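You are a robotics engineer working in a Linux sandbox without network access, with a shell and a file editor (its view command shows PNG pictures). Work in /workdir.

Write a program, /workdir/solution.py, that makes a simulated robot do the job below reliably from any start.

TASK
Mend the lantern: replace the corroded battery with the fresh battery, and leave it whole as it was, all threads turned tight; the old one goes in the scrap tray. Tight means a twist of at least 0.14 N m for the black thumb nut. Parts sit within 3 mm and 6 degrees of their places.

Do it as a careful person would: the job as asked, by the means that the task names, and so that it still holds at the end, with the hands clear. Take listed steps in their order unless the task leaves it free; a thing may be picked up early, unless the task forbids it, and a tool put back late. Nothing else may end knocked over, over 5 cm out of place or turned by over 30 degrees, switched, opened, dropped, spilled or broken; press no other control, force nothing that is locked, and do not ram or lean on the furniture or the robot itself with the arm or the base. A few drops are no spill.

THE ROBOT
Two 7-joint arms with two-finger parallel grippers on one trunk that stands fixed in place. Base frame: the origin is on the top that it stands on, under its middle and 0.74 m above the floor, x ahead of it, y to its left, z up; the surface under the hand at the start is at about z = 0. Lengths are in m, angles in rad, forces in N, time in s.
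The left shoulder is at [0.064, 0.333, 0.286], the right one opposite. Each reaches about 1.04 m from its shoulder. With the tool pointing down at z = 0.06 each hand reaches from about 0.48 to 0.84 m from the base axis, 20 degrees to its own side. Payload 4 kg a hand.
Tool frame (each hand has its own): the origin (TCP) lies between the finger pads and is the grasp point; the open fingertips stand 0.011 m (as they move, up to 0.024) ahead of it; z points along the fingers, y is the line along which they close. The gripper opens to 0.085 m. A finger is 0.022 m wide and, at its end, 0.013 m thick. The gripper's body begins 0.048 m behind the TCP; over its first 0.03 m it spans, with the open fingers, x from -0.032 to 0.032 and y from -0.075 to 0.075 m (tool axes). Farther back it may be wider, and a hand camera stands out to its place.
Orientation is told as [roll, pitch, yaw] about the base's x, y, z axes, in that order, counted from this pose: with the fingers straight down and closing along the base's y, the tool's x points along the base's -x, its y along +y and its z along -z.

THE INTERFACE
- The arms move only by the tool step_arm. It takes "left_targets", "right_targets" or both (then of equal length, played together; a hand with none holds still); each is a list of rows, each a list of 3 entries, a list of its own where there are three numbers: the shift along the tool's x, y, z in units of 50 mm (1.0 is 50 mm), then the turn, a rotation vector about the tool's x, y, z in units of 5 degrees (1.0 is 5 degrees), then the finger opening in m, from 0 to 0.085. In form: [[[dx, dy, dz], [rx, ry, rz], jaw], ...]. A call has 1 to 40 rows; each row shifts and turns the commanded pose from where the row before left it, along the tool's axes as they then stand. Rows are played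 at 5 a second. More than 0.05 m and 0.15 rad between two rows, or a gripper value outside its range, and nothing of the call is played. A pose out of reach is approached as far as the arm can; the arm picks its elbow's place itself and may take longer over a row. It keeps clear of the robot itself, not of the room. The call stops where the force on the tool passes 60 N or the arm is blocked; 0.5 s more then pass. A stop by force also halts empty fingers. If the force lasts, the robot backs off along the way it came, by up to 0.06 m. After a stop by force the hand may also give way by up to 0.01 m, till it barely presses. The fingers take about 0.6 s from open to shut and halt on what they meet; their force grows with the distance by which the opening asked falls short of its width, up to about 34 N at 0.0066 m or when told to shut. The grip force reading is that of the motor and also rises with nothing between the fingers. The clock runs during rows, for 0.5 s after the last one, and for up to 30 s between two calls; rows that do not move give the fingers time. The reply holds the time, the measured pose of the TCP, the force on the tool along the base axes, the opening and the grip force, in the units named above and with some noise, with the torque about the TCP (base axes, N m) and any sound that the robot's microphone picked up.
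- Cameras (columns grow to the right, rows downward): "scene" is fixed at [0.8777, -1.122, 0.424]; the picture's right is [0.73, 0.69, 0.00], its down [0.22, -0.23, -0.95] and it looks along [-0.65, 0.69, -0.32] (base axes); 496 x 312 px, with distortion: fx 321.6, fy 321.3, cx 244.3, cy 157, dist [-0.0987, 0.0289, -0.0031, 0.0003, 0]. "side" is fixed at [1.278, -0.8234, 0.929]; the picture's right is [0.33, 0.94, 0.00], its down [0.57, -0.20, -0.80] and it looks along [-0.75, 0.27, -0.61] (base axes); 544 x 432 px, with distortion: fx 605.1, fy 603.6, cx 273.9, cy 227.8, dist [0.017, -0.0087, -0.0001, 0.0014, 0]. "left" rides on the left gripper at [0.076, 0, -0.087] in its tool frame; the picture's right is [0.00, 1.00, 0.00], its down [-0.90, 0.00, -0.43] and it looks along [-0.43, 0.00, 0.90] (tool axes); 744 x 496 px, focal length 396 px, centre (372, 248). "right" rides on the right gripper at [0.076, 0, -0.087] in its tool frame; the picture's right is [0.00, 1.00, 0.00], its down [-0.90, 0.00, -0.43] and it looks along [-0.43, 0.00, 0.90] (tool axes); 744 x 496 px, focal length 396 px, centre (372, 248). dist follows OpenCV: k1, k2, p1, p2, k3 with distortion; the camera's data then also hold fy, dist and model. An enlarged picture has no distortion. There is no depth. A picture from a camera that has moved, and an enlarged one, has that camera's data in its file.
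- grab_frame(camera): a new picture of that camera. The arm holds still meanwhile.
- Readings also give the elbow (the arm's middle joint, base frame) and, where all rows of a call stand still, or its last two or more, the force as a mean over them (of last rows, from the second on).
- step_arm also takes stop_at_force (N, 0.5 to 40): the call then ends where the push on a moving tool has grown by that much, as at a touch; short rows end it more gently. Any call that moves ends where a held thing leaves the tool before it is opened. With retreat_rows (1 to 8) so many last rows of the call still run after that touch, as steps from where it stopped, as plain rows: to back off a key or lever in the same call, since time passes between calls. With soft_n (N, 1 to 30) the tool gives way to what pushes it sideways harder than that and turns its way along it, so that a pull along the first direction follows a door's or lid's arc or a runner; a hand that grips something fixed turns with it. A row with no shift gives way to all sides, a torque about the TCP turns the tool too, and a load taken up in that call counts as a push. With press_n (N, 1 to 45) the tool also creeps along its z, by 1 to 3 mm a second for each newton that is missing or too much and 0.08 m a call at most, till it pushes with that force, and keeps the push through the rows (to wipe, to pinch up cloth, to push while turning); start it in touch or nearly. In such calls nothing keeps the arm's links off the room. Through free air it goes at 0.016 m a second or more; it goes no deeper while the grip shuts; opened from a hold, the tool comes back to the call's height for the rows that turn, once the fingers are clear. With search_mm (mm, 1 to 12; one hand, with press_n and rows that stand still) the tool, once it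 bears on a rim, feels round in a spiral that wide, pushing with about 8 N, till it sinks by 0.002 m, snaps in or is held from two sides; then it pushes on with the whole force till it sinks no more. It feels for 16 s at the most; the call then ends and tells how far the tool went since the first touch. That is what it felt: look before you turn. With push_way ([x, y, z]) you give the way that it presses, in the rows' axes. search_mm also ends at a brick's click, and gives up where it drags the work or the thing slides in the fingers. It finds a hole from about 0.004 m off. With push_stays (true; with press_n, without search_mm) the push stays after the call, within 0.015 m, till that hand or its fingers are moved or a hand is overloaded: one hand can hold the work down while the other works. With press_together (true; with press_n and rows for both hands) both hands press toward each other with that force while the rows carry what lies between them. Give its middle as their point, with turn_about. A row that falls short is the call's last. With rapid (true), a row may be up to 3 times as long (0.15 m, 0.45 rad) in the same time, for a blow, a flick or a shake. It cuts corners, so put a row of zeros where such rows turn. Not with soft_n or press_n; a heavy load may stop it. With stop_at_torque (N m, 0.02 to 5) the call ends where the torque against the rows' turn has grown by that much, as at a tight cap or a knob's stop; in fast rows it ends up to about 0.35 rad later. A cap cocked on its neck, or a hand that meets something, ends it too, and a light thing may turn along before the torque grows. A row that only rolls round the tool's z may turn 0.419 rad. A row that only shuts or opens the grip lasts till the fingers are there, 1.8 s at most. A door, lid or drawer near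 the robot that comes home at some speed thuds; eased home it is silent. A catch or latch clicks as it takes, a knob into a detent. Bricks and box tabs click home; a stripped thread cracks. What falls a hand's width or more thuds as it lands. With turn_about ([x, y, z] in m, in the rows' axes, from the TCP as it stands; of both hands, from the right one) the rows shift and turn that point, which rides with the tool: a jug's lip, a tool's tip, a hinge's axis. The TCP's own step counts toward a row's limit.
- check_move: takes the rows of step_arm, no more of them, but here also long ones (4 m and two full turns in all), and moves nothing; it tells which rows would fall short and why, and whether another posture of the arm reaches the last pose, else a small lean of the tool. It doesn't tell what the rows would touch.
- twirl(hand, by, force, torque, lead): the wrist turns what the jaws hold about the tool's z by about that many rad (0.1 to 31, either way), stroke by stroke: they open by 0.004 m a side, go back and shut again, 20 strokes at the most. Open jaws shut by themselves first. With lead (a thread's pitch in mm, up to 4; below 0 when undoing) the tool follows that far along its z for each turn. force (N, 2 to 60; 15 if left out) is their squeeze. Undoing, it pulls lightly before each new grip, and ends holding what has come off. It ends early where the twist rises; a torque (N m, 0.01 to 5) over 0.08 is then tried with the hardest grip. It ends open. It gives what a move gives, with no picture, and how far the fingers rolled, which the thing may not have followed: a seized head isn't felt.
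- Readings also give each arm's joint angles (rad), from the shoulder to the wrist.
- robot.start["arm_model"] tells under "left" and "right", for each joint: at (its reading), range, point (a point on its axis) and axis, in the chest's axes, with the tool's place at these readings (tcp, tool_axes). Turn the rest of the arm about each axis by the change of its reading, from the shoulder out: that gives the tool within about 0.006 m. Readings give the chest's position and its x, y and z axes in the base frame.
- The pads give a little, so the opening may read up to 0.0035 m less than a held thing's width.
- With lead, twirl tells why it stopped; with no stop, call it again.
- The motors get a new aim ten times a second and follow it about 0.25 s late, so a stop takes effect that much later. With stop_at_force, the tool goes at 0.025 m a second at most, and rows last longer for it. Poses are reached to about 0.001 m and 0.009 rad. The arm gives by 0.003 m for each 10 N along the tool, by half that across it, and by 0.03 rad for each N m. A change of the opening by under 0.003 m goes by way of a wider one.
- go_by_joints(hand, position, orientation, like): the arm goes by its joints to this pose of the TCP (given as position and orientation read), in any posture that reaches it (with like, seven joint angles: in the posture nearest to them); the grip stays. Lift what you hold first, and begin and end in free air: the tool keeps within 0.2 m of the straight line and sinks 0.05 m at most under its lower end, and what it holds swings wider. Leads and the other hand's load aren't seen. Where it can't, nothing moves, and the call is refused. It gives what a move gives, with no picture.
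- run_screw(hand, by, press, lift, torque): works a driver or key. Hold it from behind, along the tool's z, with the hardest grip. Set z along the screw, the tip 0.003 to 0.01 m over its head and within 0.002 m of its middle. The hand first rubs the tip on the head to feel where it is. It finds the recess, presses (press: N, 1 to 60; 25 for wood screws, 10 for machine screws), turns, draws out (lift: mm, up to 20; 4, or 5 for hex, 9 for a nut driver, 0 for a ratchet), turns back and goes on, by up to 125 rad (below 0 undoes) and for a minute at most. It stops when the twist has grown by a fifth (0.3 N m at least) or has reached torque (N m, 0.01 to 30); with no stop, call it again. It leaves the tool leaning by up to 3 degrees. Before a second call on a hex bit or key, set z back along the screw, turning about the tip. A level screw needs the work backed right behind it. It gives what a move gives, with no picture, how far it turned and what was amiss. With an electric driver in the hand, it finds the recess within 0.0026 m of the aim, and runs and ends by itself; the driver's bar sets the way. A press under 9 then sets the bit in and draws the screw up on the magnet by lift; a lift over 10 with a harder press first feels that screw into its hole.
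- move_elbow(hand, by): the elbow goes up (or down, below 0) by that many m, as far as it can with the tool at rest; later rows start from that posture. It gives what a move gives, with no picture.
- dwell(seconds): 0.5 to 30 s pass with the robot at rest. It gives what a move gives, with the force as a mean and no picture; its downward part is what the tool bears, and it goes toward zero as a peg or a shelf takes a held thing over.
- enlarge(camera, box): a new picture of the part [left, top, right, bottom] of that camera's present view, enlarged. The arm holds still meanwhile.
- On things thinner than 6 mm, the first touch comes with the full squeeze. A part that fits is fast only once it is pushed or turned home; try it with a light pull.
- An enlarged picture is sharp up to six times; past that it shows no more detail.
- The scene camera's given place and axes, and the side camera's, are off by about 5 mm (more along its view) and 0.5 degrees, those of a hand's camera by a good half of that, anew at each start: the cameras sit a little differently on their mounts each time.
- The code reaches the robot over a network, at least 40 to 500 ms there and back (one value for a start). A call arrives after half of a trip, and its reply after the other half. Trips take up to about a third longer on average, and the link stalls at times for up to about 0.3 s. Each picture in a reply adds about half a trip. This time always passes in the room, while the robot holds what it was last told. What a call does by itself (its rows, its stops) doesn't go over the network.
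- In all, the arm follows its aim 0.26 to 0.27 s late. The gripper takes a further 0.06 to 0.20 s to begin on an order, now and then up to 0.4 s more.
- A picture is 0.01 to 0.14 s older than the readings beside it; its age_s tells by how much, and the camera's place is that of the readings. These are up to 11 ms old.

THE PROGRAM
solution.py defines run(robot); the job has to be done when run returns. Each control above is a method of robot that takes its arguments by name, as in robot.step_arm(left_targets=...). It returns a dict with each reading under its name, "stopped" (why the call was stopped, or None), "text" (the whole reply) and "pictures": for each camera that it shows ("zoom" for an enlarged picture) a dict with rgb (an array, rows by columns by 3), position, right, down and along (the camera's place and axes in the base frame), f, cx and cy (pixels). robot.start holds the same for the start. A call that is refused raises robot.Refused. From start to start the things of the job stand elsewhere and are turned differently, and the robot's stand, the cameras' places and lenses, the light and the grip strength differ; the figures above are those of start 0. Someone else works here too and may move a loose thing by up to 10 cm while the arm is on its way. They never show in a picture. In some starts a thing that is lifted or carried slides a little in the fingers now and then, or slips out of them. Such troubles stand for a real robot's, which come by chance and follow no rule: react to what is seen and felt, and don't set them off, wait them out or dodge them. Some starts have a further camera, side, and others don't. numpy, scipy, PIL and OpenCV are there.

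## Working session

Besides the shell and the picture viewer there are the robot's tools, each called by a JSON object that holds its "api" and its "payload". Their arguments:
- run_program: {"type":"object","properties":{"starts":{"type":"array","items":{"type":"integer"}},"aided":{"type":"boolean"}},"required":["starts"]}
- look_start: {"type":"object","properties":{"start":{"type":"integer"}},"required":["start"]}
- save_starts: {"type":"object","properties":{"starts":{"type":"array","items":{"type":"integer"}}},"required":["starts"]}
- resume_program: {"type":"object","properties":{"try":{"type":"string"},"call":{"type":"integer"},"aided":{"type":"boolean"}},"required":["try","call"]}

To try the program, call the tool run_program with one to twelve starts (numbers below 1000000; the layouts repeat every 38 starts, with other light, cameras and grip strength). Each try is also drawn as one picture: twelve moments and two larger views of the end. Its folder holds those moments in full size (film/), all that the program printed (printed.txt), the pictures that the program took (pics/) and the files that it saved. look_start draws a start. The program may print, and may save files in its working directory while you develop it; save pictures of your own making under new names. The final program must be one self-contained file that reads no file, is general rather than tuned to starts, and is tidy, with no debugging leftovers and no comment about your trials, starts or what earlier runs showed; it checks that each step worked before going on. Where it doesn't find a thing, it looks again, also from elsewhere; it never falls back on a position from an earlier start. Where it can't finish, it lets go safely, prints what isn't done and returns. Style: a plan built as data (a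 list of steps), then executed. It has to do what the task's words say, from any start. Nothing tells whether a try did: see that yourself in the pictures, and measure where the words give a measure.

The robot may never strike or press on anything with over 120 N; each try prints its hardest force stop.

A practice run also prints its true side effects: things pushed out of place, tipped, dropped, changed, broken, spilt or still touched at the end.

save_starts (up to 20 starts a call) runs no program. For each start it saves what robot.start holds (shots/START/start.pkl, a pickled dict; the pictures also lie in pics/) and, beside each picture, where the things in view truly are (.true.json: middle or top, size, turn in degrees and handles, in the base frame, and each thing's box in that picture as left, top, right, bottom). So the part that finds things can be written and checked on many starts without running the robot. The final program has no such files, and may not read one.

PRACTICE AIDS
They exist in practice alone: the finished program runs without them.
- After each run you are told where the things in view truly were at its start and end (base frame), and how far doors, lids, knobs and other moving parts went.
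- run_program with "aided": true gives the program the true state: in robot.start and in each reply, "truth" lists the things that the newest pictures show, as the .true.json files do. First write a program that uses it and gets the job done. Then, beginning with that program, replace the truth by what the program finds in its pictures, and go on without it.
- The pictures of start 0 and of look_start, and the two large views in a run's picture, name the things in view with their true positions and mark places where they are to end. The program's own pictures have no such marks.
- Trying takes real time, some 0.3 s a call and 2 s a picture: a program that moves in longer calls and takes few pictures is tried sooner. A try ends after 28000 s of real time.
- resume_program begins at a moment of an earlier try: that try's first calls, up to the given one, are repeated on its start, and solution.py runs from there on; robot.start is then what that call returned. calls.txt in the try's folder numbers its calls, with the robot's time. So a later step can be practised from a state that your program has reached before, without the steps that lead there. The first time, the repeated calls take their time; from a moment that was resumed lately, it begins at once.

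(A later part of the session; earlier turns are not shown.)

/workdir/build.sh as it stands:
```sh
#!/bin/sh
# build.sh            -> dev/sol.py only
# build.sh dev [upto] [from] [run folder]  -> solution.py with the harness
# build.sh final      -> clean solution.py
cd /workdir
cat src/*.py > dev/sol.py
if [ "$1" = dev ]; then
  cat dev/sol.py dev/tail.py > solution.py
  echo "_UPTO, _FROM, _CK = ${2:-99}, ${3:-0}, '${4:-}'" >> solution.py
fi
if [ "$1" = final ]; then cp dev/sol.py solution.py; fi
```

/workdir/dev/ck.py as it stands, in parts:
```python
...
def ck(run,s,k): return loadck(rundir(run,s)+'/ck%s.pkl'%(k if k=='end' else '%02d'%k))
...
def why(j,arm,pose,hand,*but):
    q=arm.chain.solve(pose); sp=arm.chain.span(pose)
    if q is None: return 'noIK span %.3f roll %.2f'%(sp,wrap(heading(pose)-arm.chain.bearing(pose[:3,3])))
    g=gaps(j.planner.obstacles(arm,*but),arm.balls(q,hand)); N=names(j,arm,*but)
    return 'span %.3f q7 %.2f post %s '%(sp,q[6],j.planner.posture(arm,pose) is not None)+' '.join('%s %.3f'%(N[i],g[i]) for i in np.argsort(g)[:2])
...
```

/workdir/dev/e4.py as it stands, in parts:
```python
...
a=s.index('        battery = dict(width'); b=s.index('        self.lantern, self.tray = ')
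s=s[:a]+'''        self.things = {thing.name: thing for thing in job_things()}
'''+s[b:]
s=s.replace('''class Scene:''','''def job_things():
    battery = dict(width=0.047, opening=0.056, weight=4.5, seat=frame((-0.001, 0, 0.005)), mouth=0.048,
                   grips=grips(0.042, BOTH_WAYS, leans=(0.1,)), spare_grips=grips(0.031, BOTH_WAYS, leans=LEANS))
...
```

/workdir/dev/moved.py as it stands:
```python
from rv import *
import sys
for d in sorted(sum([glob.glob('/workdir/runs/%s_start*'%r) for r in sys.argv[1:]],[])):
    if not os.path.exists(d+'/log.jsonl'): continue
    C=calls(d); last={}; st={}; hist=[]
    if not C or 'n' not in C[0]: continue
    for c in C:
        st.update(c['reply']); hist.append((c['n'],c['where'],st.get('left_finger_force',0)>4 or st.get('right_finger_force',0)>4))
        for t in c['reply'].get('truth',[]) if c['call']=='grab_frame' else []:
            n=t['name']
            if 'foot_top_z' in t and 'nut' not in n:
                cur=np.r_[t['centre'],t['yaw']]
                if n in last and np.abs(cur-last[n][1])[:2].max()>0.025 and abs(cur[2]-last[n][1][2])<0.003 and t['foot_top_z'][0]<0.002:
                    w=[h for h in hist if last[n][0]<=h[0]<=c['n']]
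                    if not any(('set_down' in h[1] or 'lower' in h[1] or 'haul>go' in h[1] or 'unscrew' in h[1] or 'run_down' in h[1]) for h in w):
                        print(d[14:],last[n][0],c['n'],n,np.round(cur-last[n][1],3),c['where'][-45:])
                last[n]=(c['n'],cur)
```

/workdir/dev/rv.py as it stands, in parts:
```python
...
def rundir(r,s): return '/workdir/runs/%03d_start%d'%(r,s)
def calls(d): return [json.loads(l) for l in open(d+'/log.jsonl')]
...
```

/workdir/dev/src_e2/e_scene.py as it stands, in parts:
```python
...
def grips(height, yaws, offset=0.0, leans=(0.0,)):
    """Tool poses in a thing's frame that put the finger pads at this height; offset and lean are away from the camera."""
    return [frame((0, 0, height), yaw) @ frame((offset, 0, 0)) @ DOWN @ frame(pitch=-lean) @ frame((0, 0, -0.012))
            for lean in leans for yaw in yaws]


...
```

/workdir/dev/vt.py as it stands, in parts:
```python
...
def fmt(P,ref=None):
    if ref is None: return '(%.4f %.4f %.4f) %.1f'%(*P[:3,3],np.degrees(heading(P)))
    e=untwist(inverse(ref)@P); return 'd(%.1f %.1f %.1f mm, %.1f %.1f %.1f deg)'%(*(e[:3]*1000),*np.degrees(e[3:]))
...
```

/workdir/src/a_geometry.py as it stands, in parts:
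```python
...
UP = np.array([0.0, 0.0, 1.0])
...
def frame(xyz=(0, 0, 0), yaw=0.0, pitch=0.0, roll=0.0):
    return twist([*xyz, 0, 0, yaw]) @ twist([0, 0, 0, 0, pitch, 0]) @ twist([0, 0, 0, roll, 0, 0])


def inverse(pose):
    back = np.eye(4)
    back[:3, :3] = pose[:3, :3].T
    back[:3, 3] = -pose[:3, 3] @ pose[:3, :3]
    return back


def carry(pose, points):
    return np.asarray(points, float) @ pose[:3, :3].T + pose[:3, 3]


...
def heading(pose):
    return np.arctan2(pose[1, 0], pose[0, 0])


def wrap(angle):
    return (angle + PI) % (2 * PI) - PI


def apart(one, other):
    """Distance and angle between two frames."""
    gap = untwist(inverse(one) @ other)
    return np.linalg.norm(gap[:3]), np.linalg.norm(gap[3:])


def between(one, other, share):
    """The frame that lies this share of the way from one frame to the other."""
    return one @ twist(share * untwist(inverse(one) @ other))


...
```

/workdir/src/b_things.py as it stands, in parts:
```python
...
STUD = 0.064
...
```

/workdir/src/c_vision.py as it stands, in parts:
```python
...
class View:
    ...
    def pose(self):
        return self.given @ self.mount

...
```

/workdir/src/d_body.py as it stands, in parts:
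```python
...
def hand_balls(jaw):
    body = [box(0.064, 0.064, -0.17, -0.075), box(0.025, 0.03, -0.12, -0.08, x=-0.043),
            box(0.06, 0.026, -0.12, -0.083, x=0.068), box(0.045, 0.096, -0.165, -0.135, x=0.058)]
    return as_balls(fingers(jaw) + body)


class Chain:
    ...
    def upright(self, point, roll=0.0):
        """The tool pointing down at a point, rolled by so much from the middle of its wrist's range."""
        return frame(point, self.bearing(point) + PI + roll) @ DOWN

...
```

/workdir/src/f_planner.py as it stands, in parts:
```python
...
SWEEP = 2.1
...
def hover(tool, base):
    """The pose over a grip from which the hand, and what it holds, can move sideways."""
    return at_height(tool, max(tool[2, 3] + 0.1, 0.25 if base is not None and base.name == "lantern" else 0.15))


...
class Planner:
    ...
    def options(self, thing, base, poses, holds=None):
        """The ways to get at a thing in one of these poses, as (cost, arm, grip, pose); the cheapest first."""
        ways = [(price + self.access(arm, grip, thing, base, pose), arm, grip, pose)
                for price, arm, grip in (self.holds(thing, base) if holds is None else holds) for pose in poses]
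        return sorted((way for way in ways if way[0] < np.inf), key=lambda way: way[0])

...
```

```bash
cd /workdir; sed -n '872,965p' runs/027_start30/log.txt | sed 's/attempt>//' | cut -c1-220; sed -n '1236,1262p' runs/027_start30/log.txt | sed 's/attempt>//' | cut -c1-200; cat dev/fake.py dev/mkworld.py dev/vt.py
```

```text
==== 18 screw on the first nut (call 637)
 638 t1743 go_by l put_in>bring>look_at><genexpr>>close_views>travel>move>swing (0.1620 -0.1971 0.2715) y-3.12 w0.0337 F(-0.7 0.0 -0.2) cpu1.1
 639 t1743 grab_ l put_in>bring>look_at><genexpr>>close_views>view pic139
       sight lantern good 101/126 doubt 0.1 ERR(-0.1 -3.0 0.0) 0.1 tilt 0/0.0
 640 t1746 go_by l tempt>put_in>bring>pick_up>take>reach_for>hover_over>travel>move>swing (0.1621 -0.1970 0.3204) y-3.12 w0.0337 F(-0.4 0.3 -0.9) cpu1.6
 641 t1753 go_by l tempt>put_in>bring>pick_up>take>reach_for>hover_over>travel>move>swing (-0.0144 -0.1449 0.3199) y0.63 w0.0337 F(0.1 -0.6 -0.1)
 642 t1755 go_by l tempt>put_in>bring>pick_up>take>reach_for>hover_over>travel>move>swing (-0.0142 -0.1448 0.1498) y0.63 w0.0337 F(-0.1 0.7 0.7)
 643 t1755 grab_ l put_in>bring>pick_up>take>reach_for>hover_over>view pic140
       sight first nut good 30/30 doubt 0.2 ERR(0.5 -2.1 -0.0) 0.0 tilt 0/0.0
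 644 t1756 step_ l put_in>bring>pick_up>take>reach_for>grip (-0.0143 -0.1450 0.1502) y0.63 w0.0337 F(-0.1 -0.1 -0.2)
 645 t1761 step_ l put_in>bring>pick_up>take>reach_for (-0.0144 -0.1478 0.0566) y0.62 w0.0337 F(-0.2 0.0 -1.0)
 646 t1761 grab_ l put_in>bring>pick_up>take>reach_for>view pic141
       sight first nut good 36/40 doubt 0.1 ERR(1.1 -2.3 -0.0) 0.0 tilt 0/0.0
 647 t1763 step_ l put_in>bring>pick_up>take>reach_for (-0.0146 -0.1477 0.0276) y0.62 w0.0337 F(-0.1 -0.6 -0.1)
 648 t1763 grab_ l put_in>bring>pick_up>take>reach_for>view pic142
       search first nut good 32/45 doubt 0.1 ERR(1.3 -2.2 -0.0) 0.0 tilt 0/0.0
       sight first nut good 32/45 doubt 0.1 ERR(1.3 -2.2 -0.0) 0.0 tilt 0/0.0
 649 t1764 step_ l put_in>bring>pick_up>take>reach_for>settle (-0.0146 -0.1468 0.0266) y0.62 w0.0337 F(0.1 0.4 0.0)
 650 t1766 step_ l put_in>bring>pick_up>take>reach_for>settle (-0.0125 -0.1479 0.0276) y0.63 w0.0337 F(-0.6 -0.5 0.1)
 651 t1766 step_ l put_in>bring>pick_up>take>reach_for>settle (-0.0133 -0.1470 0.0264) y0.62 w0.0337 F(-0.2 0.0 -0.3)
 652 t1768 step_ l put_in>bring>pick_up>take>grip (-0.0136 -0.1470 0.0266) y0.62 w0.0219 F(-0.0 -0.2 0.4)
 653 t1772 step_ l put_in>bring>pick_up>take>go (-0.0138 -0.1468 0.1501) y0.62 w0.0219 F(0.2 0.8 -0.8)
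 654 t1772 grab_ l put_in>bring>pick_up>take>sight_held>view pic143
       held first nut False BAD 10/31 doubt 0.4 ERR(0.0 0.1 -0.5) 0.0F tilt 0/0.0 in hand [ 0.1  0.  26.6]
 655 t1780 go_by l put_in>bring>put>travel>move>swing (0.1424 0.0100 0.4197) y-2.96 w0.0219 F(0.3 1.0 -0.1)
 656 t1782 go_by l put_in>bring>put>travel>move>swing (0.2070 -0.2417 0.2776) y-2.36 w0.0219 F(0.4 -0.5 -0.5)
 657 t1782 grab_ l put_in>bring>put>sight_held>view pic144
       held first nut False BAD 14/31 doubt 0.4 ERR(0.1 0.5 0.0) 0.0F tilt 0/0.1 in hand [ 0.1  0.  26.6]
       confirm good 129/169 doubt 0.1 [-0.3 -0.1  0.  -0.   0.  -0.1]
 658 t1787 step_ l put_in>bring>put>screw_on>go (0.2073 -0.2406 0.1965) y-2.36 w0.0219 F(-0.5 0.2 0.1)
 659 t1787 grab_ l put_in>bring>put>screw_on>sight_held>view pic145
       held first nut False BAD 11/31 doubt 0.4 ERR(0.4 0.6 -0.1) 0.0F tilt 0/0.1 in hand [ 0.1  0.  26.6]
       search lantern None 
       sight lantern good 66/128 doubt 0.1 ERR(-0.6 -2.8 0.0) -0.7 tilt 0/0.0
 660 t1790 step_ l put_in>bring>put>screw_on>settle (0.2051 -0.2425 0.1912) y-2.36 w0.0219 F(0.3 0.8 -0.1) cpu2.2
 661 t1791 step_ l put_in>bring>put>screw_on>settle (0.2067 -0.2420 0.1902) y-2.36 w0.0219 F(-0.2 -0.1 0.1)
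 662 t1792 step_ l put_in>bring>put>screw_on>settle (0.2049 -0.2421 0.1903) y-2.36 w0.0219 F(-0.5 0.4 0.1)
 663 t1793 step_ l put_in>bring>put>screw_on>settle (0.2054 -0.2413 0.1914) y-2.36 w0.0219 F(0.0 -0.2 -0.1)
 664 t1794 step_ l put_in>bring>put>screw_on>settle (0.2056 -0.2425 0.1901) y-2.36 w0.0219 F(0.2 0.2 0.1)
 665 t1795 step_ l put_in>bring>put>screw_on>settle (0.2064 -0.2418 0.1910) y-2.36 w0.0219 F(-1.3 -0.4 -0.6)
 666 t1796 step_ l put_in>bring>put>screw_on>settle (0.2056 -0.2428 0.1898) y-2.36 w0.0219 F(-0.1 0.2 0.7)
 667 t1797 step_ l put_in>bring>put>screw_on>settle (0.2063 -0.2418 0.1909) y-2.36 w0.0219 F(1.1 -0.4 0.1)
 668 t1798 step_ l put_in>bring>put>screw_on>settle (0.2053 -0.2411 0.1909) y-2.36 w0.0219 F(-0.1 0.3 0.6)
 669 t1799 step_ l put_in>bring>put>screw_on>settle (0.2061 -0.2428 0.1907) y-2.36 w0.0219 F(0.4 0.4 -0.5)
 670 t1802 step_ l put_in>bring>put>screw_on>press (0.2054 -0.2426 0.1858) y-2.36 w0.0219 F(-0.2 0.8 3.0)
 671 t1804 step_ l put_in>bring>put>screw_on>press (0.2055 -0.2429 0.1858) y-2.36 w0.0219 F(-0.3 0.9 4.0)
 672 t1810 step_ l put_in>bring>put>screw_on>feel_round (0.2024 -0.2461 0.1809) y-2.36 w0.0219 F(-0.1 0.5 4.5) STOP stopped in row 2 (left hand): it sank and bears again, or is held from two sides; the commanded pose is 
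 673 t1818 step_ l put_in>bring>put>screw_on (0.2042 -0.2480 0.1807) y-0.28 w0.0219 F(2.5 -3.2 4.3)
 674 t1819 step_ l put_in>bring>put>screw_on>on_thread (0.2027 -0.2465 0.1811) y-0.28 w0.0219 F(1.8 -0.6 0.8)
 675 t1820 step_ l put_in>bring>put>screw_on>on_thread (0.2023 -0.2462 0.1820) y-0.28 w0.0219 F(0.7 0.2 -0.3)
 676 t1822 step_ l put_in>bring>put>screw_on>on_thread (0.2028 -0.2462 0.1833) y-0.28 w0.0219 F(0.3 0.4 -0.1)
!!!! TROUBLE the nut did not take the thread [('put_in', 1708), ('bring', 1568), ('put', 1538), ('screw_on', 1635)]
 677 t1826 step_ l recover>lift_clear (0.2023 -0.2463 0.2507) y-0.28 w0.0219 F(0.8 -0.2 0.2)
==== 18 screw on the first nut (call 677)
 678 t1830 go_by l put_in>bring>look_at><genexpr>>close_views>travel>move>swing (0.1605 -0.1266 0.2723) y0.38 w0.0219 F(0.7 -1.1 -0.6) cpu1.1
 679 t1830 grab_ l put_in>bring>look_at><genexpr>>close_views>view pic146
       sight lantern good 128/147 doubt 0.1 ERR(1.2 -3.1 0.0) 1.1 tilt 0/0.0
 680 t1836 go_by l put_in>bring>set_aside>put>travel>move>swing (0.0096 -0.1193 0.2202) y1.46 w0.0219 F(0.3 -0.5 -0.5) cpu1.3
 681 t1837 go_by l put_in>bring>set_aside>put>travel>move>swing (0.0104 -0.1193 0.1498) y1.46 w0.0219 F(0.3 0.2 -0.4)
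 682 t1837 grab_ l put_in>bring>set_aside>put>sight_held>view pic147
       held first nut True good 23/31 doubt 0.4 ERR(0.8 -0.7 -1.2) 0.0F tilt 0/0.1 in hand [ 0.2 -0.5 28. ]
 683 t1842 step_ l put_in>bring>set_aside>put>set_down>go (0.0104 -0.1200 0.0590) y1.46 w0.0219 F(1.1 -0.4 -1.1)
 684 t1846 step_ l put_in>bring>set_aside>put>set_down>touch (0.0101 -0.1197 0.0265) y1.46 w0.0219 F(-0.6 0.1 0.5) STOP stopped in row 18 (left hand): the force on the tool changed by as much as was asked; the commanded 
 685 t1848 step_ l put_in>bring>set_aside>put>release>grip (0.0102 -0.1197 0.0265) y1.46 w0.0347 F(-0.1 -0.1 -0.0)
 686 t1850 step_ l put_in>bring>set_aside>put>release>go (0.0101 -0.1193 0.0662) y1.46 w0.0346 F(-0.2 0.4 -0.8)
 687 t1853 step_ l put_in>bring>set_aside>put>release>go (0.0097 -0.1191 0.1497) y1.46 w0.0346 F(-0.3 -0.2 0.0)
 688 t1854 step_ l put_in>bring>pick_up>take>reach_for>hover_over>travel>move>go (0.0108 -0.1197 0.1494) y1.46 w0.0345 F(0.4 -0.4 1.3)
 689 t1854 grab_ l put_in>bring>pick_up>take>reach_for>hover_over>view pic148
       sight first nut good 30/30 doubt 0.2 ERR(-0.1 -1.8 -0.0) 0.0F tilt 0/0.0
 690 t1856 step_ l put_in>bring>pick_up>take>reach_for>grip (0.0108 -0.1197 0.1494) y1.46 w0.0345 F(0.0 -0.2 0.4)
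 691 t1860 step_ l put_in>bring>pick_up>take>reach_for (0.0100 -0.1218 0.0587) y1.46 w0.0345 F(-0.7 -0.1 -0.6)
 692 t1860 grab_ l put_in>bring>pick_up>take>reach_for>view pic149
       sight first nut good 38/39 doubt 0.1 ERR(0.7 -1.5 -0.0) 0.0F tilt 0/0.0
 693 t1862 step_ l put_in>bring>pick_up>take>reach_for (0.0102 -0.1218 0.0271) y1.46 w0.0345 F(-0.2 -0.3 0.8)
 694 t1862 grab_ l put_in>bring>pick_up>take>reach_for>view pic150
       sight first nut good 38/45 doubt 0.1 ERR(0.5 -1.1 -0.0) 0.0F tilt 0/0.0
 695 t1864 step_ l put_in>bring>pick_up>take>reach_for>settle (0.0110 -0.1208 0.0273) y1.46 w0.0345 F(1.1 0.2 -0.3)
 696 t1865 step_ l put_in>bring>pick_up>take>grip (0.0110 -0.1208 0.0273) y1.46 w0.0218 F(0.1 0.1 -0.1)
 697 t1868 step_ l put_in>bring>pick_up>take>go (0.0120 -0.1203 0.1488) y1.46 w0.0218 F(-0.6 -0.4 0.0)
 698 t1868 grab_ l put_in>bring>pick_up>take>sight_held>view pic151
       held first nut True good 22/31 doubt 0.4 ERR(0.5 -1.5 0.3) 0.0F tilt 1/0.0 in hand [ 0.1 -0.6 26.5]
 699 t1870 step_ l put_in>bring>set_aside>put>travel>move>go (0.0095 -0.1207 0.1505) y1.46 w0.0218 F(0.2 0.5 -0.6)
 700 t1870 grab_ l put_in>bring>set_aside>put>sight_held>view pic152
       held first nut True good 22/32 doubt 0.4 ERR(-0.1 -1.1 -0.0) 0.0F tilt 1/0.0 in hand [ 0.3 -0.5 26.5]
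 701 t1874 step_ l put_in>bring>set_aside>put>set_down>go (0.0094 -0.1186 0.0572) y1.46 w0.0218 F(0.1 1.1 0.1)
 702 t1879 step_ l put_in>bring>set_aside>put>set_down>touch (0.0086 -0.1183 0.0265) y1.46 w0.0218 F(-0.3 0.1 0.8) STOP stopped in row 18 (left hand): the force on the tool changed by as much as was asked; the commanded 
 703 t1880 step_ l put_in>bring>set_aside>put>release>grip (0.0085 -0.1183 0.0264) y1.46 w0.0335 F(-0.1 -0.0 0.1)
 704 t1882 step_ l put_in>bring>set_aside>put>release>go (0.0089 -0.1187 0.0661) y1.46 w0.0342 F(-0.2 -0.6 -0.3)
 705 t1885 step_ l put_in>bring>set_aside>put>release>go (0.0095 -0.1181 0.1497) y1.46 w0.0342 F(-0.5 0.4 -0.2)
 706 t1887 step_ l put_in>bring>pick_up>take>reach_for>hover_over>travel>move>go (0.0088 -0.1190 0.1503) y1.46 w0.0342 F(0.6 0.2 0.5)
 707 t1887 grab_ l put_in>bring>pick_up>take>reach_for>hover_over>view pic153
       sight first nut good 30/30 doubt 0.2 ERR(0.0 -2.0 -0.0) 0.0F tilt 0/0.0
 708 t1888 step_ l put_in>bring>pick_up>take>reach_for>grip (0.0089 -0.1190 0.1502) y1.46 w0.0342 F(0.0 0.1 0.2)
 709 t1892 step_ l put_in>bring>pick_up>take>reach_for (0.0088 -0.1190 0.0567) y1.46 w0.0336 F(-0.3 0.3 0.2)
 917 t2267 grab_ l put_in>bring>set_aside>put>sight_held>view pic210
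       held first nut True good 21/30 doubt 0.4 ERR(-0.2 -1.6 0.5) 0.0F tilt 1/0.0 in hand [ 0.2 -0.2 26.9]
 918 t2272 step_ l put_in>bring>set_aside>put>set_down>go (0.0099 -0.1199 0.0567) y1.46 w0.0218 F(0.2 0.0 0.5)
 919 t2276 step_ l put_in>bring>set_aside>put>set_down>touch (0.0098 -0.1199 0.0269) y1.46 w0.0218 F(0.7 0.4 1.0) STOP stopped in row 17 (left hand): the force on the tool changed by as much as was as
 920 t2277 step_ l put_in>bring>set_aside>put>release>grip (0.0098 -0.1199 0.0268) y1.46 w0.0344 F(-0.0 -0.1 0.2)
 921 t2280 step_ l put_in>bring>set_aside>put>release>go (0.0099 -0.1199 0.0677) y1.45 w0.0344 F(-0.1 0.5 0.0)
 922 t2282 step_ l put_in>bring>set_aside>put>release>go (0.0097 -0.1193 0.1491) y1.45 w0.0344 F(0.5 0.2 0.0)
 923 t2284 step_ l put_in>bring>pick_up>take>reach_for>hover_over>travel>move>go (0.0101 -0.1206 0.1501) y1.46 w0.0344 F(0.0 0.7 -0.4)
 924 t2284 grab_ l put_in>bring>pick_up>take>reach_for>hover_over>view pic211
       sight first nut good 30/30 doubt 0.2 ERR(0.7 -1.7 -0.0) 0.0F tilt 0/0.0
 925 t2285 step_ l put_in>bring>pick_up>take>reach_for>grip (0.0101 -0.1206 0.1501) y1.46 w0.0344 F(-0.3 -0.1 0.2)
 926 t2289 step_ l put_in>bring>pick_up>take>reach_for (0.0104 -0.1205 0.0582) y1.46 w0.0344 F(0.5 1.1 0.0)
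 927 t2289 grab_ l put_in>bring>pick_up>take>reach_for>view pic212
       sight first nut good 40/40 doubt 0.1 ERR(0.9 -1.4 -0.0) 0.0F tilt 0/0.0
 928 t2292 step_ l put_in>bring>pick_up>take>reach_for (0.0109 -0.1209 0.0268) y1.46 w0.0344 F(0.4 0.1 -0.2)
 929 t2292 grab_ l put_in>bring>pick_up>take>reach_for>view pic213
       sight first nut good 39/45 doubt 0.1 ERR(1.1 -1.2 -0.0) 0.0F tilt 0/0.0
 930 t2293 step_ l put_in>bring>pick_up>take>reach_for>settle (0.0116 -0.1201 0.0272) y1.46 w0.0344 F(-0.3 -0.8 0.1)
 931 t2294 step_ l put_in>bring>pick_up>take>grip (0.0116 -0.1201 0.0271) y1.46 w0.0215 F(0.1 0.2 -0.2)
 932 t2297 step_ l put_in>bring>pick_up>take>go (0.0105 -0.1197 0.1509) y1.46 w0.0211 F(-0.1 -0.1 -0.2)
 933 t2297 grab_ l put_in>bring>pick_up>take>sight_held>view pic214
       held first nut True good 19/30 doubt 0.4 ERR(0.0 -0.8 -0.5) 0.0F tilt 0/0.1 in hand [-0.  -0.5 22.4]
!!!! TROUBLE there is no free place for the first nut [('put_in', 1708), ('bring', 1569), ('set_aside', 1547)]
==== 18 screw on the first nut (call 933)
 934 t2307 go_by l put_in>bring>look_at><genexpr>>close_views>travel>move>swing (0.1588 -0.1350 0.3196) y0.38 w0.0211 F(0.2 0.0 0.1) cpu4.4
 935 t2308 go_by l put_in>bring>look_at><genexpr>>close_views>travel>move>swing (0.1588 -0.1353 0.2719) y0.38 w0.0211 F(0.7 0.8 -0.8)
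 936 t2308 grab_ l put_in>bring>look_at><genexpr>>close_views>view pic215
"""Kinematic stand-in for the robot: tests the planner alone, with true places instead of pictures."""
import sys,time,pickle,os,traceback
os.environ['OMP_NUM_THREADS']='1'; os.environ['OPENBLAS_NUM_THREADS']='1'
sys.path.insert(0,'/workdir/dev')
import sol,geo
from sol import *
cv2.setNumThreads(1)
NAMES={'lantern':'red lantern body','tray':'scrap tray','leaflet':'leaflet','fresh battery':'fresh battery'}
WORLD=pickle.load(open('/workdir/dev/world.pkl','rb')) if os.path.exists('/workdir/dev/world.pkl') else {}
class Fake:
    class Refused(Exception): pass
    def __init__(s,n): s.start=geo.load(n); s.t=0; s.pics=0; s.log=[]
    def grab_frame(s,camera): s.pics+=1; s.t+=1.4; return dict(pictures={camera:s.start['pictures'][camera]})
def line(a,goal,step=0.02,**o):
    d=apart(a.pose,goal)[0]; a.robot.t+=0.9+(d/0.025 if 'stop_at_force' in o else d/step/5)
    q=a.chain.solve(goal)
    if q is None:
        print('   line: no IK',np.round(goal[:3,3],3),round(a.chain.span(goal),3)); return True
    a.pose,a.joints=goal,q; return False
def swing(a,q):
    a.robot.t+=1+3*np.abs(q-a.joints).max(); a.pose,a.joints=a.chain.forward(q)[0],q; a.robot.log.append((a.side,q))
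def grip(a,j):
    a.width=j+0.009 if j<a.jaw and j>0.004 and round(j+0.009,4) in(0.047,0.0215,0.0135,0.016,0.024,0.058) else j; a.jaw=j; a.robot.t+=1
Arm.line,Arm.swing,Arm.grip=line,swing,grip
Arm.holds=lambda a,w:True
_view=Scene.view
def view(s,arm,picture=None):
    v=_view(s,arm)
    if not hasattr(arm,'v0'): arm.v0=1
    v.given=arm.pose@arm.lens
    v2=View(dict(rgb=v.rgb,right=v.given[:3,0],down=v.given[:3,1],along=v.given[:3,2],position=v.given[:3,3],f=396,cx=372,cy=248),np.eye(4),[b.placed(arm.pose) for b in fingers(arm.width)],v.arms)
    arm.view=v2; return v2
Scene.view=view
class M: pass
def search(s,thing,views,middle,reach):
    P=s.truth.get(thing.name)
    if P is None: return None
    m=M(); m.pose=P; m.worth=views[0].shows(carry(P,thing.blocks[0].grid(0.03))).mean()
    s.vis.setdefault(thing.name,[]).append(round(m.worth,1))
    return m if m.worth>0.5 else None
Scene.search=search
M.good=True; M.absent=False
Scene.sight=lambda s,t,v:M
Scene.sight_held=lambda s,t:M
Scene.confirm=lambda *a:None
_ft=Scene.find_table
def ft(s,views):
    if s.table is None:
        if s.n in WORLD: s.table=WORLD[s.n]['table']
        else: _ft(s,views)
Scene.find_table=ft
Job.check_grip=lambda *a:None
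class FM:
    def __init__(s,model,pose,views,*a,**k): s.pose=pose; s.mount=np.eye(4); s.share=1
_cal=Job.calibrate
def cal(j,arm,thing):
    old,sol.Match=sol.Match,FM; p=j.robot.pics
    try: return _cal(j,arm,thing)
    finally: sol.Match=old; j.notes.append('cal%d'%(j.robot.pics-p))
Job.calibrate=cal
def fc(j):
    j.look_at(j.lantern,j.planner.worker)
Job.find_contacts=fc
def lower(j,thing,goal): thing.base.go(goal@inverse(thing.place),stop_at_force=3); j.robot.t+=5
Job.set_down=lower
Job.insert=lambda j,t:lower(j,t,frame((j.lantern.pose@t.seat)[:3,3],heading(t.pose)))
def unscrew(j,nut,arm): j.robot.t+=90; arm.go(arm.chain.upright(arm.pose[:3,3],SWEEP))
Job.unscrew=unscrew
def screw_on(j,nut,arm): j.robot.t+=90; j.insert(nut)
Job.screw_on=screw_on
def tighten(j,name):
    nut,arm=j.things[name],j.planner.worker
    j.reach_for(nut,arm,inverse(nut.pose)@arm.chain.upright(nut.pose[:3,3]+0.0295*UP,1.0)); arm.go(hover(arm.pose,j.lantern)); j.robot.t+=10
Job.tighten=tighten
_put=Job.put
def put(j,thing,base,place):
    arm=thing.base; _put(j,thing,base,place)
    if base is None: j.notes.append('%s>%s'%(thing.name[:2],arm.side[0])); j.parked.append([b.placed(thing.pose) for b in thing.blocks])
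Job.put=put
_reach=Job.reach_for
def reach(j,thing,arm,grip):
    if thing.base is None and thing.name==j.victim:
        j.victim=None; j.travel(arm,hover(thing.pose@grip,None)); s=j.scene
        for _ in range(100):
            a=j.rng.uniform(0,2*PI); P=shifted(thing.pose,j.rng.uniform(0.05,0.1)*np.array([np.cos(a),np.sin(a),0]))@frame(yaw=0 if thing.round else j.rng.uniform(-0.15,0.15))
            B=moved_balls(P,as_balls(s.model(thing)))
            if clearance(s.solids(thing)+s.stand,B)>0.008 and s.on_table(B[:,:3],0.005).all():
                thing.place=P; j.notes.append('MOVED %s(%.2f,%.2f)'%(thing.name,*P[:2,3])); raise Trouble('moved')
    if not np.allclose(grip[2,2],-1,atol=0.01): j.notes.append('lean%.2f'%np.arccos(-grip[2,2]))
    _reach(j,thing,arm,grip)
Job.reach_for=reach
def slide(j,thing):
    way=j.planner.slide(thing)
    if way is None: raise Trouble('no slide')
    arm,press,goal=way; j.hover_over(thing,arm,press); j.notes.append('SLIDE %s %s %.2f lean%.2f'%(thing.name,arm.side[0],apart(goal,thing.pose)[0],np.arccos(-press[2,2])))
    thing.place=goal; arm.go(hover(goal@press,None)); j.look_at(thing)
Job.slide=slide
def one(n,upto=99,seed=None,verbose=False):
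    r=Fake(n); j=Job(r); T=geo.truth(n); s=j.scene; s.n=n; s.vis={}; j.notes=[]; j.parked=[]
    j.rng=np.random.default_rng([n,seed or 0]); j.victim=None if seed is None else j.rng.choice(['lantern','fresh battery','fresh battery','bar','deck','globe','hood','first nut','second nut'])
    s.truth={k:frame((*T[v]['centre'][:2],0),np.radians(T[v]['yaw'])) for k,v in NAMES.items() if v in T}
    if 'leaflet' in s.truth: s.truth['leaflet']=s.truth['leaflet']@frame((0.137,-0.0735,0))
    if n in WORLD: s.truth.update({k:v for k,v in WORLD[n].items() if k!='table'})
    t0=time.time(); ok=True
    for words,step,*a in PLAN[:upto]:
        step=getattr(Job,step.__name__); t1=time.time()
        j.planner.unbar()
        for k in range(3):
            try:
                if k: j.recover()
                step(j,*a); break
            except Trouble as e:
                if str(e)!='moved': print('  ',n,words,':',e)
        else: ok=False; break
        if 'room' in words: j.notes.append('W=%s d%.2f r%.2f'%(j.planner.worker.side[0],apart(j.origin,j.lantern.pose)[0],j.planner.worker.chain.radius(j.lantern.pose[:3,3]))); j.parked.append([b.placed(j.lantern.pose) for b in LANTERN])
        if verbose: print(words,'t=%.0f cpu %.1f'%(r.t,time.time()-t1))
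    if ok and upto>22: j.notes.append('back%.3f/%.2f'%apart(j.origin,j.lantern.pose))
    if not ok: pickle.dump(n,open('/tmp/failed','wb'))
    if verbose==2: return j
    print(n,'OK' if ok else 'FAIL','t=%.0f pics %d cpu %.0f'%(r.t,r.pics,time.time()-t0),len(j.overviews)-4,' '.join(j.notes),s.vis if upto<3 else '',flush=True)
    return j
def plot(j,res=0.0033,W=480,H=300):
    s=j.scene; im=np.full((H,W,3),40,np.uint8); Ti=inverse(s.table)
    def px(p): q=carry(Ti,p); return np.rint(np.stack([W/2+q[...,0]/res,H/2-20-q[...,1]/res],-1)).astype(np.int32)
    def poly(b,c,fill=True):
        h=cv2.convexHull(px(b.grid(0.01)))
        cv2.fillConvexPoly(im,h,c) if fill else cv2.polylines(im,[h],True,c,1)
    poly(TABLE[0].placed(s.table),(170,170,170))
    for a in s.arms:
        for r in(0.25,0.65): cv2.circle(im,tuple(px(a.chain.shoulder).tolist()),int(r/res),(120,120,120),1)
        poly(a.chain.column()[0],(255,255,255)); poly(a.solids(a.home)[3],(90,90,90),False)
    for b in POST[:2]: poly(b,(0,0,0))
    for k,c in(('leaflet',(200,230,230)),('tray',(255,80,0)),('fresh battery',(30,30,30)),('lantern',(0,0,220))):
        if k in s.truth:
            for b in s.things[k].blocks[:4 if k=='leaflet' else 2]: poly(b.placed(s.truth[k]),c)
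    for P in j.parked: poly(max(P,key=lambda b:b.half[0]*b.half[1]),(0,120,0) if len(P)<8 else (0,0,255),False)
    cv2.putText(im,'%d %s'%(s.n,j.notes[0] if j.notes else ''),(3,H-8),0,0.5,(0,255,255),1)
    return im
def work(a):
    import signal
    def h(*a): raise TimeoutError
    signal.signal(signal.SIGALRM,h); signal.alarm(240)
    try: return plot(one(*a))
    except Exception: print(a,'CRASH',[(f.name,f.lineno) for f in traceback.extract_tb(sys.exc_info()[2])][2:10],repr(sys.exc_info()[1]),flush=True); return np.zeros((300,480,3),np.uint8)
def many(ns,upto=99,shift=None):
    from multiprocessing import Pool
    with Pool(2) as p: ims=p.map(work,[(n,upto,shift) for n in ns],1)
    while len(ims)%4: ims.append(ims[0]*0)
    cv2.imwrite('/workdir/pics/t.png',np.vstack([np.hstack(ims[i:i+4]) for i in range(0,len(ims),4)]))
if __name__=='__main__':
    if len(sys.argv)>3: one(eval(sys.argv[1])[0],int(sys.argv[2]),eval(os.environ.get('SEED','None')),verbose=True)
    else: many(eval(sys.argv[1]),int(sys.argv[2]) if len(sys.argv)>2 else 99,eval(os.environ.get('SEED','None')))
from rv import *
import sol,pickle
def loadck(path):
    class U(pickle.Unpickler):
        def persistent_load(s,name): return None if name=='robot' else np.zeros(name[1],np.uint8) if isinstance(name,tuple) else getattr(sol,name)
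        def find_class(s,m,n): return getattr(sol,n) if hasattr(sol,n) and 'numpy' not in m else super().find_class(m,n)
    return U(open(path,'rb')).load()
if __name__=='__main__':
    W=pickle.load(open('world.pkl','rb')) if os.path.exists('world.pkl') else {}
    NAMES={'lantern':'red lantern body','tray':'scrap tray','leaflet':'leaflet','fresh battery':'fresh battery'}
    for d in sorted(glob.glob('/workdir/runs/'+sys.argv[1]+'_start*')):
        n=int(d.split('start')[1]); f=d+'/ck02.pkl' if os.path.exists(d+'/ck02.pkl') else d+'/ckend.pkl'
        j=loadck(f); s=j.scene; T={}
        for c in calls(d)[::-1]:
            for t in c['reply'].get('truth',[]): T[t['name']]=t
        w={'table':s.table}; o=[]
        for k,v in NAMES.items():
            if not s.things[k].known: o.append(k+' MISSING'); continue
            P=s.things[k].pose; w[k]=P
            if v in T:
                Q=P@frame((-0.137,0.0735,0)) if k=='leaflet' else P
                o.append('%s %.0fmm %.1f'%(k[:4],np.linalg.norm(Q[:2,3]-T[v]['centre'][:2])*1000,(np.degrees(heading(P))-T[v]['yaw']+90)%180-90))
        if n<38: W[n]=w
        print(n,fmt(s.table),' | '.join(o))
    pickle.dump(W,open('world.pkl','wb'))
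import sys; sys.path.insert(0,'/workdir/dev')
from sol import *
import pickle
def snap(run,tag):
    d=pickle.load(open(f'/workdir/runs/{run:03d}_start0/snap_{tag}.pkl','rb')); return d
def toolpose(st,h='right'):
    r,p,y=st[h+'_orientation']; return frame(st[h+'_position'],y,p,r)@DOWN
def mkview(d,mount=np.eye(4)):
    st=d['state']; T=toolpose(st,d['cam'])
    return View(d['pic'],mount,[b.placed(T) for b in fingers(st[d['cam']+'_grip_width'])])
def tp(d,name,k=0):
    t=[t for t in d['state']['truth'] if name in t['name']][k]
    return frame((*t['centre'][:2],t['foot_top_z'][0]),np.radians(t['yaw']))
def at(blocks,xyz): return [b.placed(frame(xyz)) for b in blocks]
def draw(view,blocks,cover=(),reach=4,scale=1,im=None):
    if im is None:
        im=view.rgb.copy(); im[view.blank]=im[view.blank]//2+np.array([0,40,60],np.uint8)
        im=cv2.resize(im,None,fx=scale,fy=scale,interpolation=cv2.INTER_CUBIC)
    for b in blocks:
        if not b.colour: continue
        p,off,pull=edges(view,b,list(blocks)+list(cover),reach)
        for u,o in zip(view.project(p),off):
            c=(255,0,255) if not np.isfinite(o) else (0,255,0) if abs(o)<1.5 else (255,255,0)
            cv2.circle(im,tuple(np.rint((u+0.5)*scale-0.5).astype(int).tolist()),1 if scale==1 else 2,c,-1)
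    return im
def show(ims,cols,w=620,f='/workdir/pics/t.png'):
    ims=[cv2.resize(i,(w,w*2//3),interpolation=cv2.INTER_AREA) for i in ims]
    while len(ims)%cols: ims.append(ims[0]*0)
    cv2.imwrite(f,np.vstack([np.hstack(ims[i:i+cols]) for i in range(0,len(ims),cols)])[...,::-1])
def fmt(P,ref=None):
    if ref is None: return '(%.4f %.4f %.4f) %.1f'%(*P[:3,3],np.degrees(heading(P)))
    e=untwist(inverse(ref)@P); return 'd(%.1f %.1f %.1f mm, %.1f %.1f %.1f deg)'%(*(e[:3]*1000),*np.degrees(e[3:]))
def sizes(view_list,blocks,cover=()):
    """mean outward offset (mm) per block and per side"""
    for i,b in enumerate(blocks):
        if not b.colour: continue
        R=[]
        for v in view_list:
            p,off,pull=edges(v,b,list(blocks)+list(cover),5)
            l=b.local(p); pl=pull@b.pose[:3,:3]
            for a,o,g in zip(l,off,pl):
                if np.isfinite(o): R.append((*a,o/np.linalg.norm(g[:2])*1000,*(g[:2]/np.linalg.norm(g[:2]))))
        R=np.array(R)
        if not len(R): continue
        out=[]
        for nm,sel in(('+x',R[:,4]>0.95),('-x',R[:,4]<-0.95),('+y',R[:,5]>0.95),('-y',R[:,5]<-0.95),('diag',np.abs(R[:,4:]).max(1)<0.9)):
            for zz,s2 in(('T',R[:,2]>=0),('B',R[:,2]<0)):
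                s=sel&s2
                if s.sum()>1: out.append('%s%s %.2f(%d)'%(nm,zz,np.median(R[s,3]),s.sum()))
        print('   block',i,b.colour,' '.join(out))
CLOSED=LANTERN+at(DECK,(0,0,0.068))+at(HOOD,(0,0,0.137))+at(NUT,(STUD,0,0.152))+at(NUT,(-STUD,0,0.152))
```

```bash
cd /workdir; ./build.sh; cd dev; sed -i 's/    v.given=arm.pose@arm.lens/    pass/; s/^    v2=View(dict(rgb=v.rgb.*$/    v2=v; v2.trued=True/' fake.py; sed -i 's/return View(p,mount,\[b.placed(toolpose(st,cam)) for b in fingers(st\[cam+._grip_width.\])\])/return View(p,(),toolpose(st,cam)@LENS,mount,[b.placed(toolpose(st,cam)) for b in fingers(st[cam+"_grip_width"])])/' rv.py; ls ../runs/027_start30/ck*; cat > t1.py <<'E'
from ck import *
j=ck(27,30,'end'); p=j.planner; a=p.worker; n=j.things['first nut']; L=j.lantern
print(n.base, n.place, fmt(L.pose), a.sector, a.chain.shoulder, [(x.side,b[:3,3]) for x,b in p.barred_poses])
goal=L.pose@n.seat
print(p.options(n,L,[goal]))
for roll in np.linspace(-SWEEP,SWEEP,5):
    print(roll,why(j,a,a.chain.upright(goal[:3,3]+0.027*UP,roll),hand_balls(n.opening),n,L))
g=frame(goal[:3,3],heading(a.chain.upright(goal[:3,3],SWEEP)@n.place))
print(p.options(n,L,[g],[(0,a,inverse(n.place))]), [apart(inverse(n.place),h) for h in n.grips])
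tool=g@inverse(n.place)
for q in (tool,between(tool,hover(tool,L),0.5),hover(tool,L)): print(why(j,a,q,hand_balls(n.opening),n,L))
E
python t1.py
```

```text
../runs/027_start30/ck00.pkl
../runs/027_start30/ck01.pkl
../runs/027_start30/ck02.pkl
../runs/027_start30/ck03.pkl
../runs/027_start30/ck04.pkl
../runs/027_start30/ck05.pkl
../runs/027_start30/ck06.pkl
../runs/027_start30/ck07.pkl
../runs/027_start30/ck08.pkl
../runs/027_start30/ck09.pkl
../runs/027_start30/ck10.pkl
../runs/027_start30/ck11.pkl
../runs/027_start30/ck12.pkl
../runs/027_start30/ck13.pkl
../runs/027_start30/ck14.pkl
../runs/027_start30/ck15.pkl
../runs/027_start30/ck16.pkl
../runs/027_start30/ck17.pklTraceback (most recent call last):
  File "/workdir/dev/t1.py", line 2, in <module>
    j=ck(27,30,'end'); p=j.planner; a=p.worker; n=j.things['first nut']; L=j.lantern
  File "/workdir/dev/ck.py", line 5, in ck
    def ck(run,s,k): return loadck(rundir(run,s)+'/ck%s.pkl'%(k if k=='end' else '%02d'%k))
                            ~~~~~~^^^^^^^^^^^^^^^^^^^^^^^^^^^^^^^^^^^^^^^^^^^^^^^^^^^^^^^^^
  File "/workdir/dev/mkworld.py", line 7, in loadck
    return U(open(path,'rb')).load()
             ~~~~^^^^^^^^^^^
FileNotFoundError: [Errno 2] No such file or directory: '/workdir/runs/027_start30/ckend.pkl'
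```

```bash
cd /workdir/dev; cat > t1.py <<'E'
from ck import *
j=ck(27,30,17); p=j.planner; a=p.worker; n=j.things['first nut']; L=j.lantern
print(fmt(L.pose), a.sector, a.chain.shoulder)
T=[t for c in calls(rundir(27,30))[670:680] for t in c['reply'].get('truth',[]) if t['name']=='red lantern body'][-1]; print(T)
L.place=frame((T['centre'][0]+0.0012,T['centre'][1]-0.0031,0),np.radians(T['yaw']+1.1))
goal=L.pose@n.seat; print(fmt(goal))
print([w[0] for w in p.options(n,L,[goal])])
for roll in np.linspace(-SWEEP,SWEEP,5):
    print(roll,why(j,a,a.chain.upright(goal[:3,3]+0.027*UP,roll),hand_balls(n.opening),n,L))
place=inverse(n.grips[0])
g=frame(goal[:3,3],heading(a.chain.upright(goal[:3,3],SWEEP)@place))
tool=g@inverse(place)
for q in (tool,between(tool,hover(tool,L),0.5),hover(tool,L)): print(why(j,a,q,hand_balls(n.opening),n,L))
E
python t1.py; grep -n "tilt" ../runs/027_start30/log.txt | grep "sight lantern" | awk '{print $7,$8,$9,$10}' | tail -30 | tr '\n' ';'
```

```text
(0.1681 -0.1966 0.0000) -41.7 (np.float64(-3.3), np.float64(-0.1999999999999978)) [0.06  0.33  0.286]
{'name': 'red lantern body', 'centre': [0.158, -0.202, 0.08], 'size': [0.156, 0.1, 0.159], 'yaw': -53.0, 'tilt': 0, 'foot_top_z': [0.0, 0.159]}
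(0.1987 -0.2555 0.1520) -51.9
[]
-2.1 span 0.635 q7 2.10 post True stand7 0.008 idle0 0.019
-1.05 span 0.635 q7 1.05 post True stand7 -0.002 idle0 0.007
0.0 span 0.635 q7 0.00 post True stand7 0.018 idle0 0.031
1.0500000000000003 span 0.635 q7 -1.05 post True stand7 0.037 idle0 0.047
2.1 span 0.635 q7 -2.10 post True stand7 0.038 idle0 0.046
span 0.635 q7 -2.10 post True stand7 0.038 idle0 0.046
span 0.653 q7 -2.10 post True stand7 0.038 idle0 0.047
span 0.674 q7 -2.10 post True stand7 0.042 idle0 0.052
0.2 ERR(-0.0 -0.6 0.0);0.1 ERR(0.5 -0.8 0.0);0.1 ERR(0.3 -0.7 0.0);0.2 ERR(1.3 -3.7 0.0);0.2 ERR(1.5 -3.8 0.0);0.2 ERR(1.4 -3.7 0.0);0.2 ERR(1.3 -3.6 0.0);0.1 ERR(2.0 -2.8 0.0);0.1 ERR(1.3 -2.2 0.0);0.1 ERR(1.1 -3.5 0.0);0.1 ERR(0.8 -3.3 0.0);0.1 ERR(0.2 -3.7 0.0);0.2 ERR(0.3 -3.8 0.0);0.1 ERR(0.5 -4.0 0.0);0.1 ERR(0.0 -3.8 0.0);0.1 ERR(0.1 -2.6 0.0);0.1 ERR(-0.1 -2.9 0.0);0.1 ERR(-0.3 -3.0 0.0);0.1 ERR(-0.2 -2.9 0.0);0.1 ERR(0.5 -2.6 0.0);0.1 ERR(0.4 -2.9 0.0);0.1 ERR(-0.1 -3.0 0.0);0.1 ERR(-0.6 -2.8 0.0);0.1 ERR(1.2 -3.1 0.0);0.1 ERR(0.8 -3.0 0.0);0.1 ERR(0.8 -3.0 0.0);0.1 ERR(0.9 -3.2 0.0);0.1 ERR(1.1 -3.2 0.0);0.1 ERR(1.1 -3.2 0.0);0.1 ERR(0.8 -3.2 0.0);
```

```bash
cd /workdir/dev; cat > creep.py <<'E'
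from rv import *
import re,sys
for d in sorted(sum([glob.glob('/workdir/runs/%s_start*'%r) for r in sys.argv[1:]],[])):
    C=calls(d); steps={}
    for l in open(d+'/log.txt'):
        m=re.match(r'==== (\d+) .*call (\d+)',l)
        if m: steps.setdefault(int(m.group(1)),int(m.group(2)))
    T=[(c['n'],t) for c in C if c['call']=='grab_frame' for t in c['reply'].get('truth',[]) if t['name']=='red lantern body']
    def at(k):
        if k not in steps: return None
        t=[t for n,t in T if n>steps[k]]
        return frame((*t[0]['centre'][:2],0),np.radians(t[0]['yaw'])) if t else None
    o=[]
    for a,b in ((4,5),(5,6),(6,17),(17,18),(18,19),(19,21),(4,21)):
        A,B=at(a),at(b)
        if A is None or B is None: o.append('-'); continue
        o.append('%d-%d: %2.0fmm %3.0fdeg'%(a,b,max(np.linalg.norm(carry(A,(s,0,0))-carry(B,(s,0,0))) for s in(-STUD,STUD))*1000,np.degrees(wrap(heading(B)-heading(A)))))
    print(d[14:],' | '.join(o))
E
python creep.py 027; python moved.py 027
```

```text
027_start11 4-5:  5mm   2deg | 5-6:  5mm   2deg | 6-17:  2mm   0deg | 17-18: 10mm  -5deg | 18-19:  3mm  -1deg | 19-21:  1mm   0deg | 4-21:  8mm  -2deg
027_start14 4-5:  2mm   0deg | 5-6:  4mm   2deg | 6-17:  9mm  -4deg | 17-18:  3mm   0deg | 18-19:  6mm  -4deg | 19-21:  2mm   1deg | 4-21: 10mm  -5deg
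027_start16 4-5:  4mm   1deg | 5-6:  3mm   1deg | 6-17:  2mm   1deg | 17-18: 10mm  -4deg | 18-19: 11mm  -6deg | 19-21:  2mm  -1deg | 4-21:  9mm  -8deg
027_start17 4-5:  5mm   2deg | 5-6:  4mm   2deg | 6-17:  1mm   0deg | 17-18:  1mm   0deg | 18-19:  5mm  -3deg | 19-21:  0mm   0deg | 4-21:  3mm   1deg
027_start19 4-5:  1mm   0deg | 5-6:  4mm   3deg | 6-17:  2mm   0deg | 17-18:  4mm  -1deg | 18-19:  6mm  -2deg | 19-21:  0mm   0deg | 4-21:  4mm   0deg
027_start20 4-5:  9mm   4deg | 5-6:  2mm   0deg | - | - | - | - | -
027_start24 4-5:  4mm   2deg | 5-6:  3mm   1deg | 6-17:  0mm   0deg | 17-18:  4mm  -2deg | 18-19:  6mm  -2deg | 19-21:  1mm   0deg | 4-21:  3mm  -1deg
027_start27 4-5:  3mm   2deg | 5-6:  5mm   2deg | 6-17:  1mm   0deg | 17-18:  5mm  -3deg | 18-19:  1mm  -1deg | 19-21:  0mm   0deg | 4-21:  2mm   0deg
027_start29 4-5:  7mm   4deg | 5-6:  4mm   2deg | 6-17:  2mm   0deg | 17-18:  4mm  -1deg | 18-19:  4mm  -4deg | 19-21:  0mm   0deg | 4-21:  3mm   1deg
027_start30 4-5:  3mm  -1deg | 5-6:  3mm   2deg | 6-17:  4mm   0deg | 17-18:  9mm  -2deg | - | - | -
027_start31 4-5:  4mm   2deg | 5-6:  3mm   1deg | 6-17:  0mm   0deg | 17-18:  5mm  -1deg | 18-19: 10mm  -3deg | 19-21:  0mm   0deg | 4-21: 13mm  -1deg
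027_start32 4-5:  0mm   0deg | 5-6:  3mm   1deg | 6-17:  3mm   1deg | 17-18:  4mm  -2deg | 18-19:  6mm  -2deg | 19-21:  3mm  -1deg | 4-21: 11mm  -3deg
027_start11 371 374 yellow hold-down bar [-0.074  0.015  0.    -1.   ] empt>put_in>bring>pick_up>take>reach_for>view
027_start14 378 381 white lamp deck [-0.046 -0.035  0.     0.   ] empt>put_in>bring>pick_up>take>reach_for>view
027_start20 323 326 fresh battery [ 0.019 -0.064  0.    -2.   ] empt>put_in>bring>pick_up>take>reach_for>view
027_start29 347 350 yellow hold-down bar [ 0.019 -0.055  0.     0.   ] empt>put_in>bring>pick_up>take>reach_for>view
027_start30 352 355 fresh battery [ 0.016 -0.055  0.    -6.   ] empt>put_in>bring>pick_up>take>reach_for>view
027_start32 307 321 fresh battery [0.002 0.047 0.    0.   ] k_up>slide>look_at><genexpr>>close_views>view
027_start32 361 364 fresh battery [0.01  0.092 0.    1.   ] empt>put_in>bring>pick_up>take>reach_for>view
```

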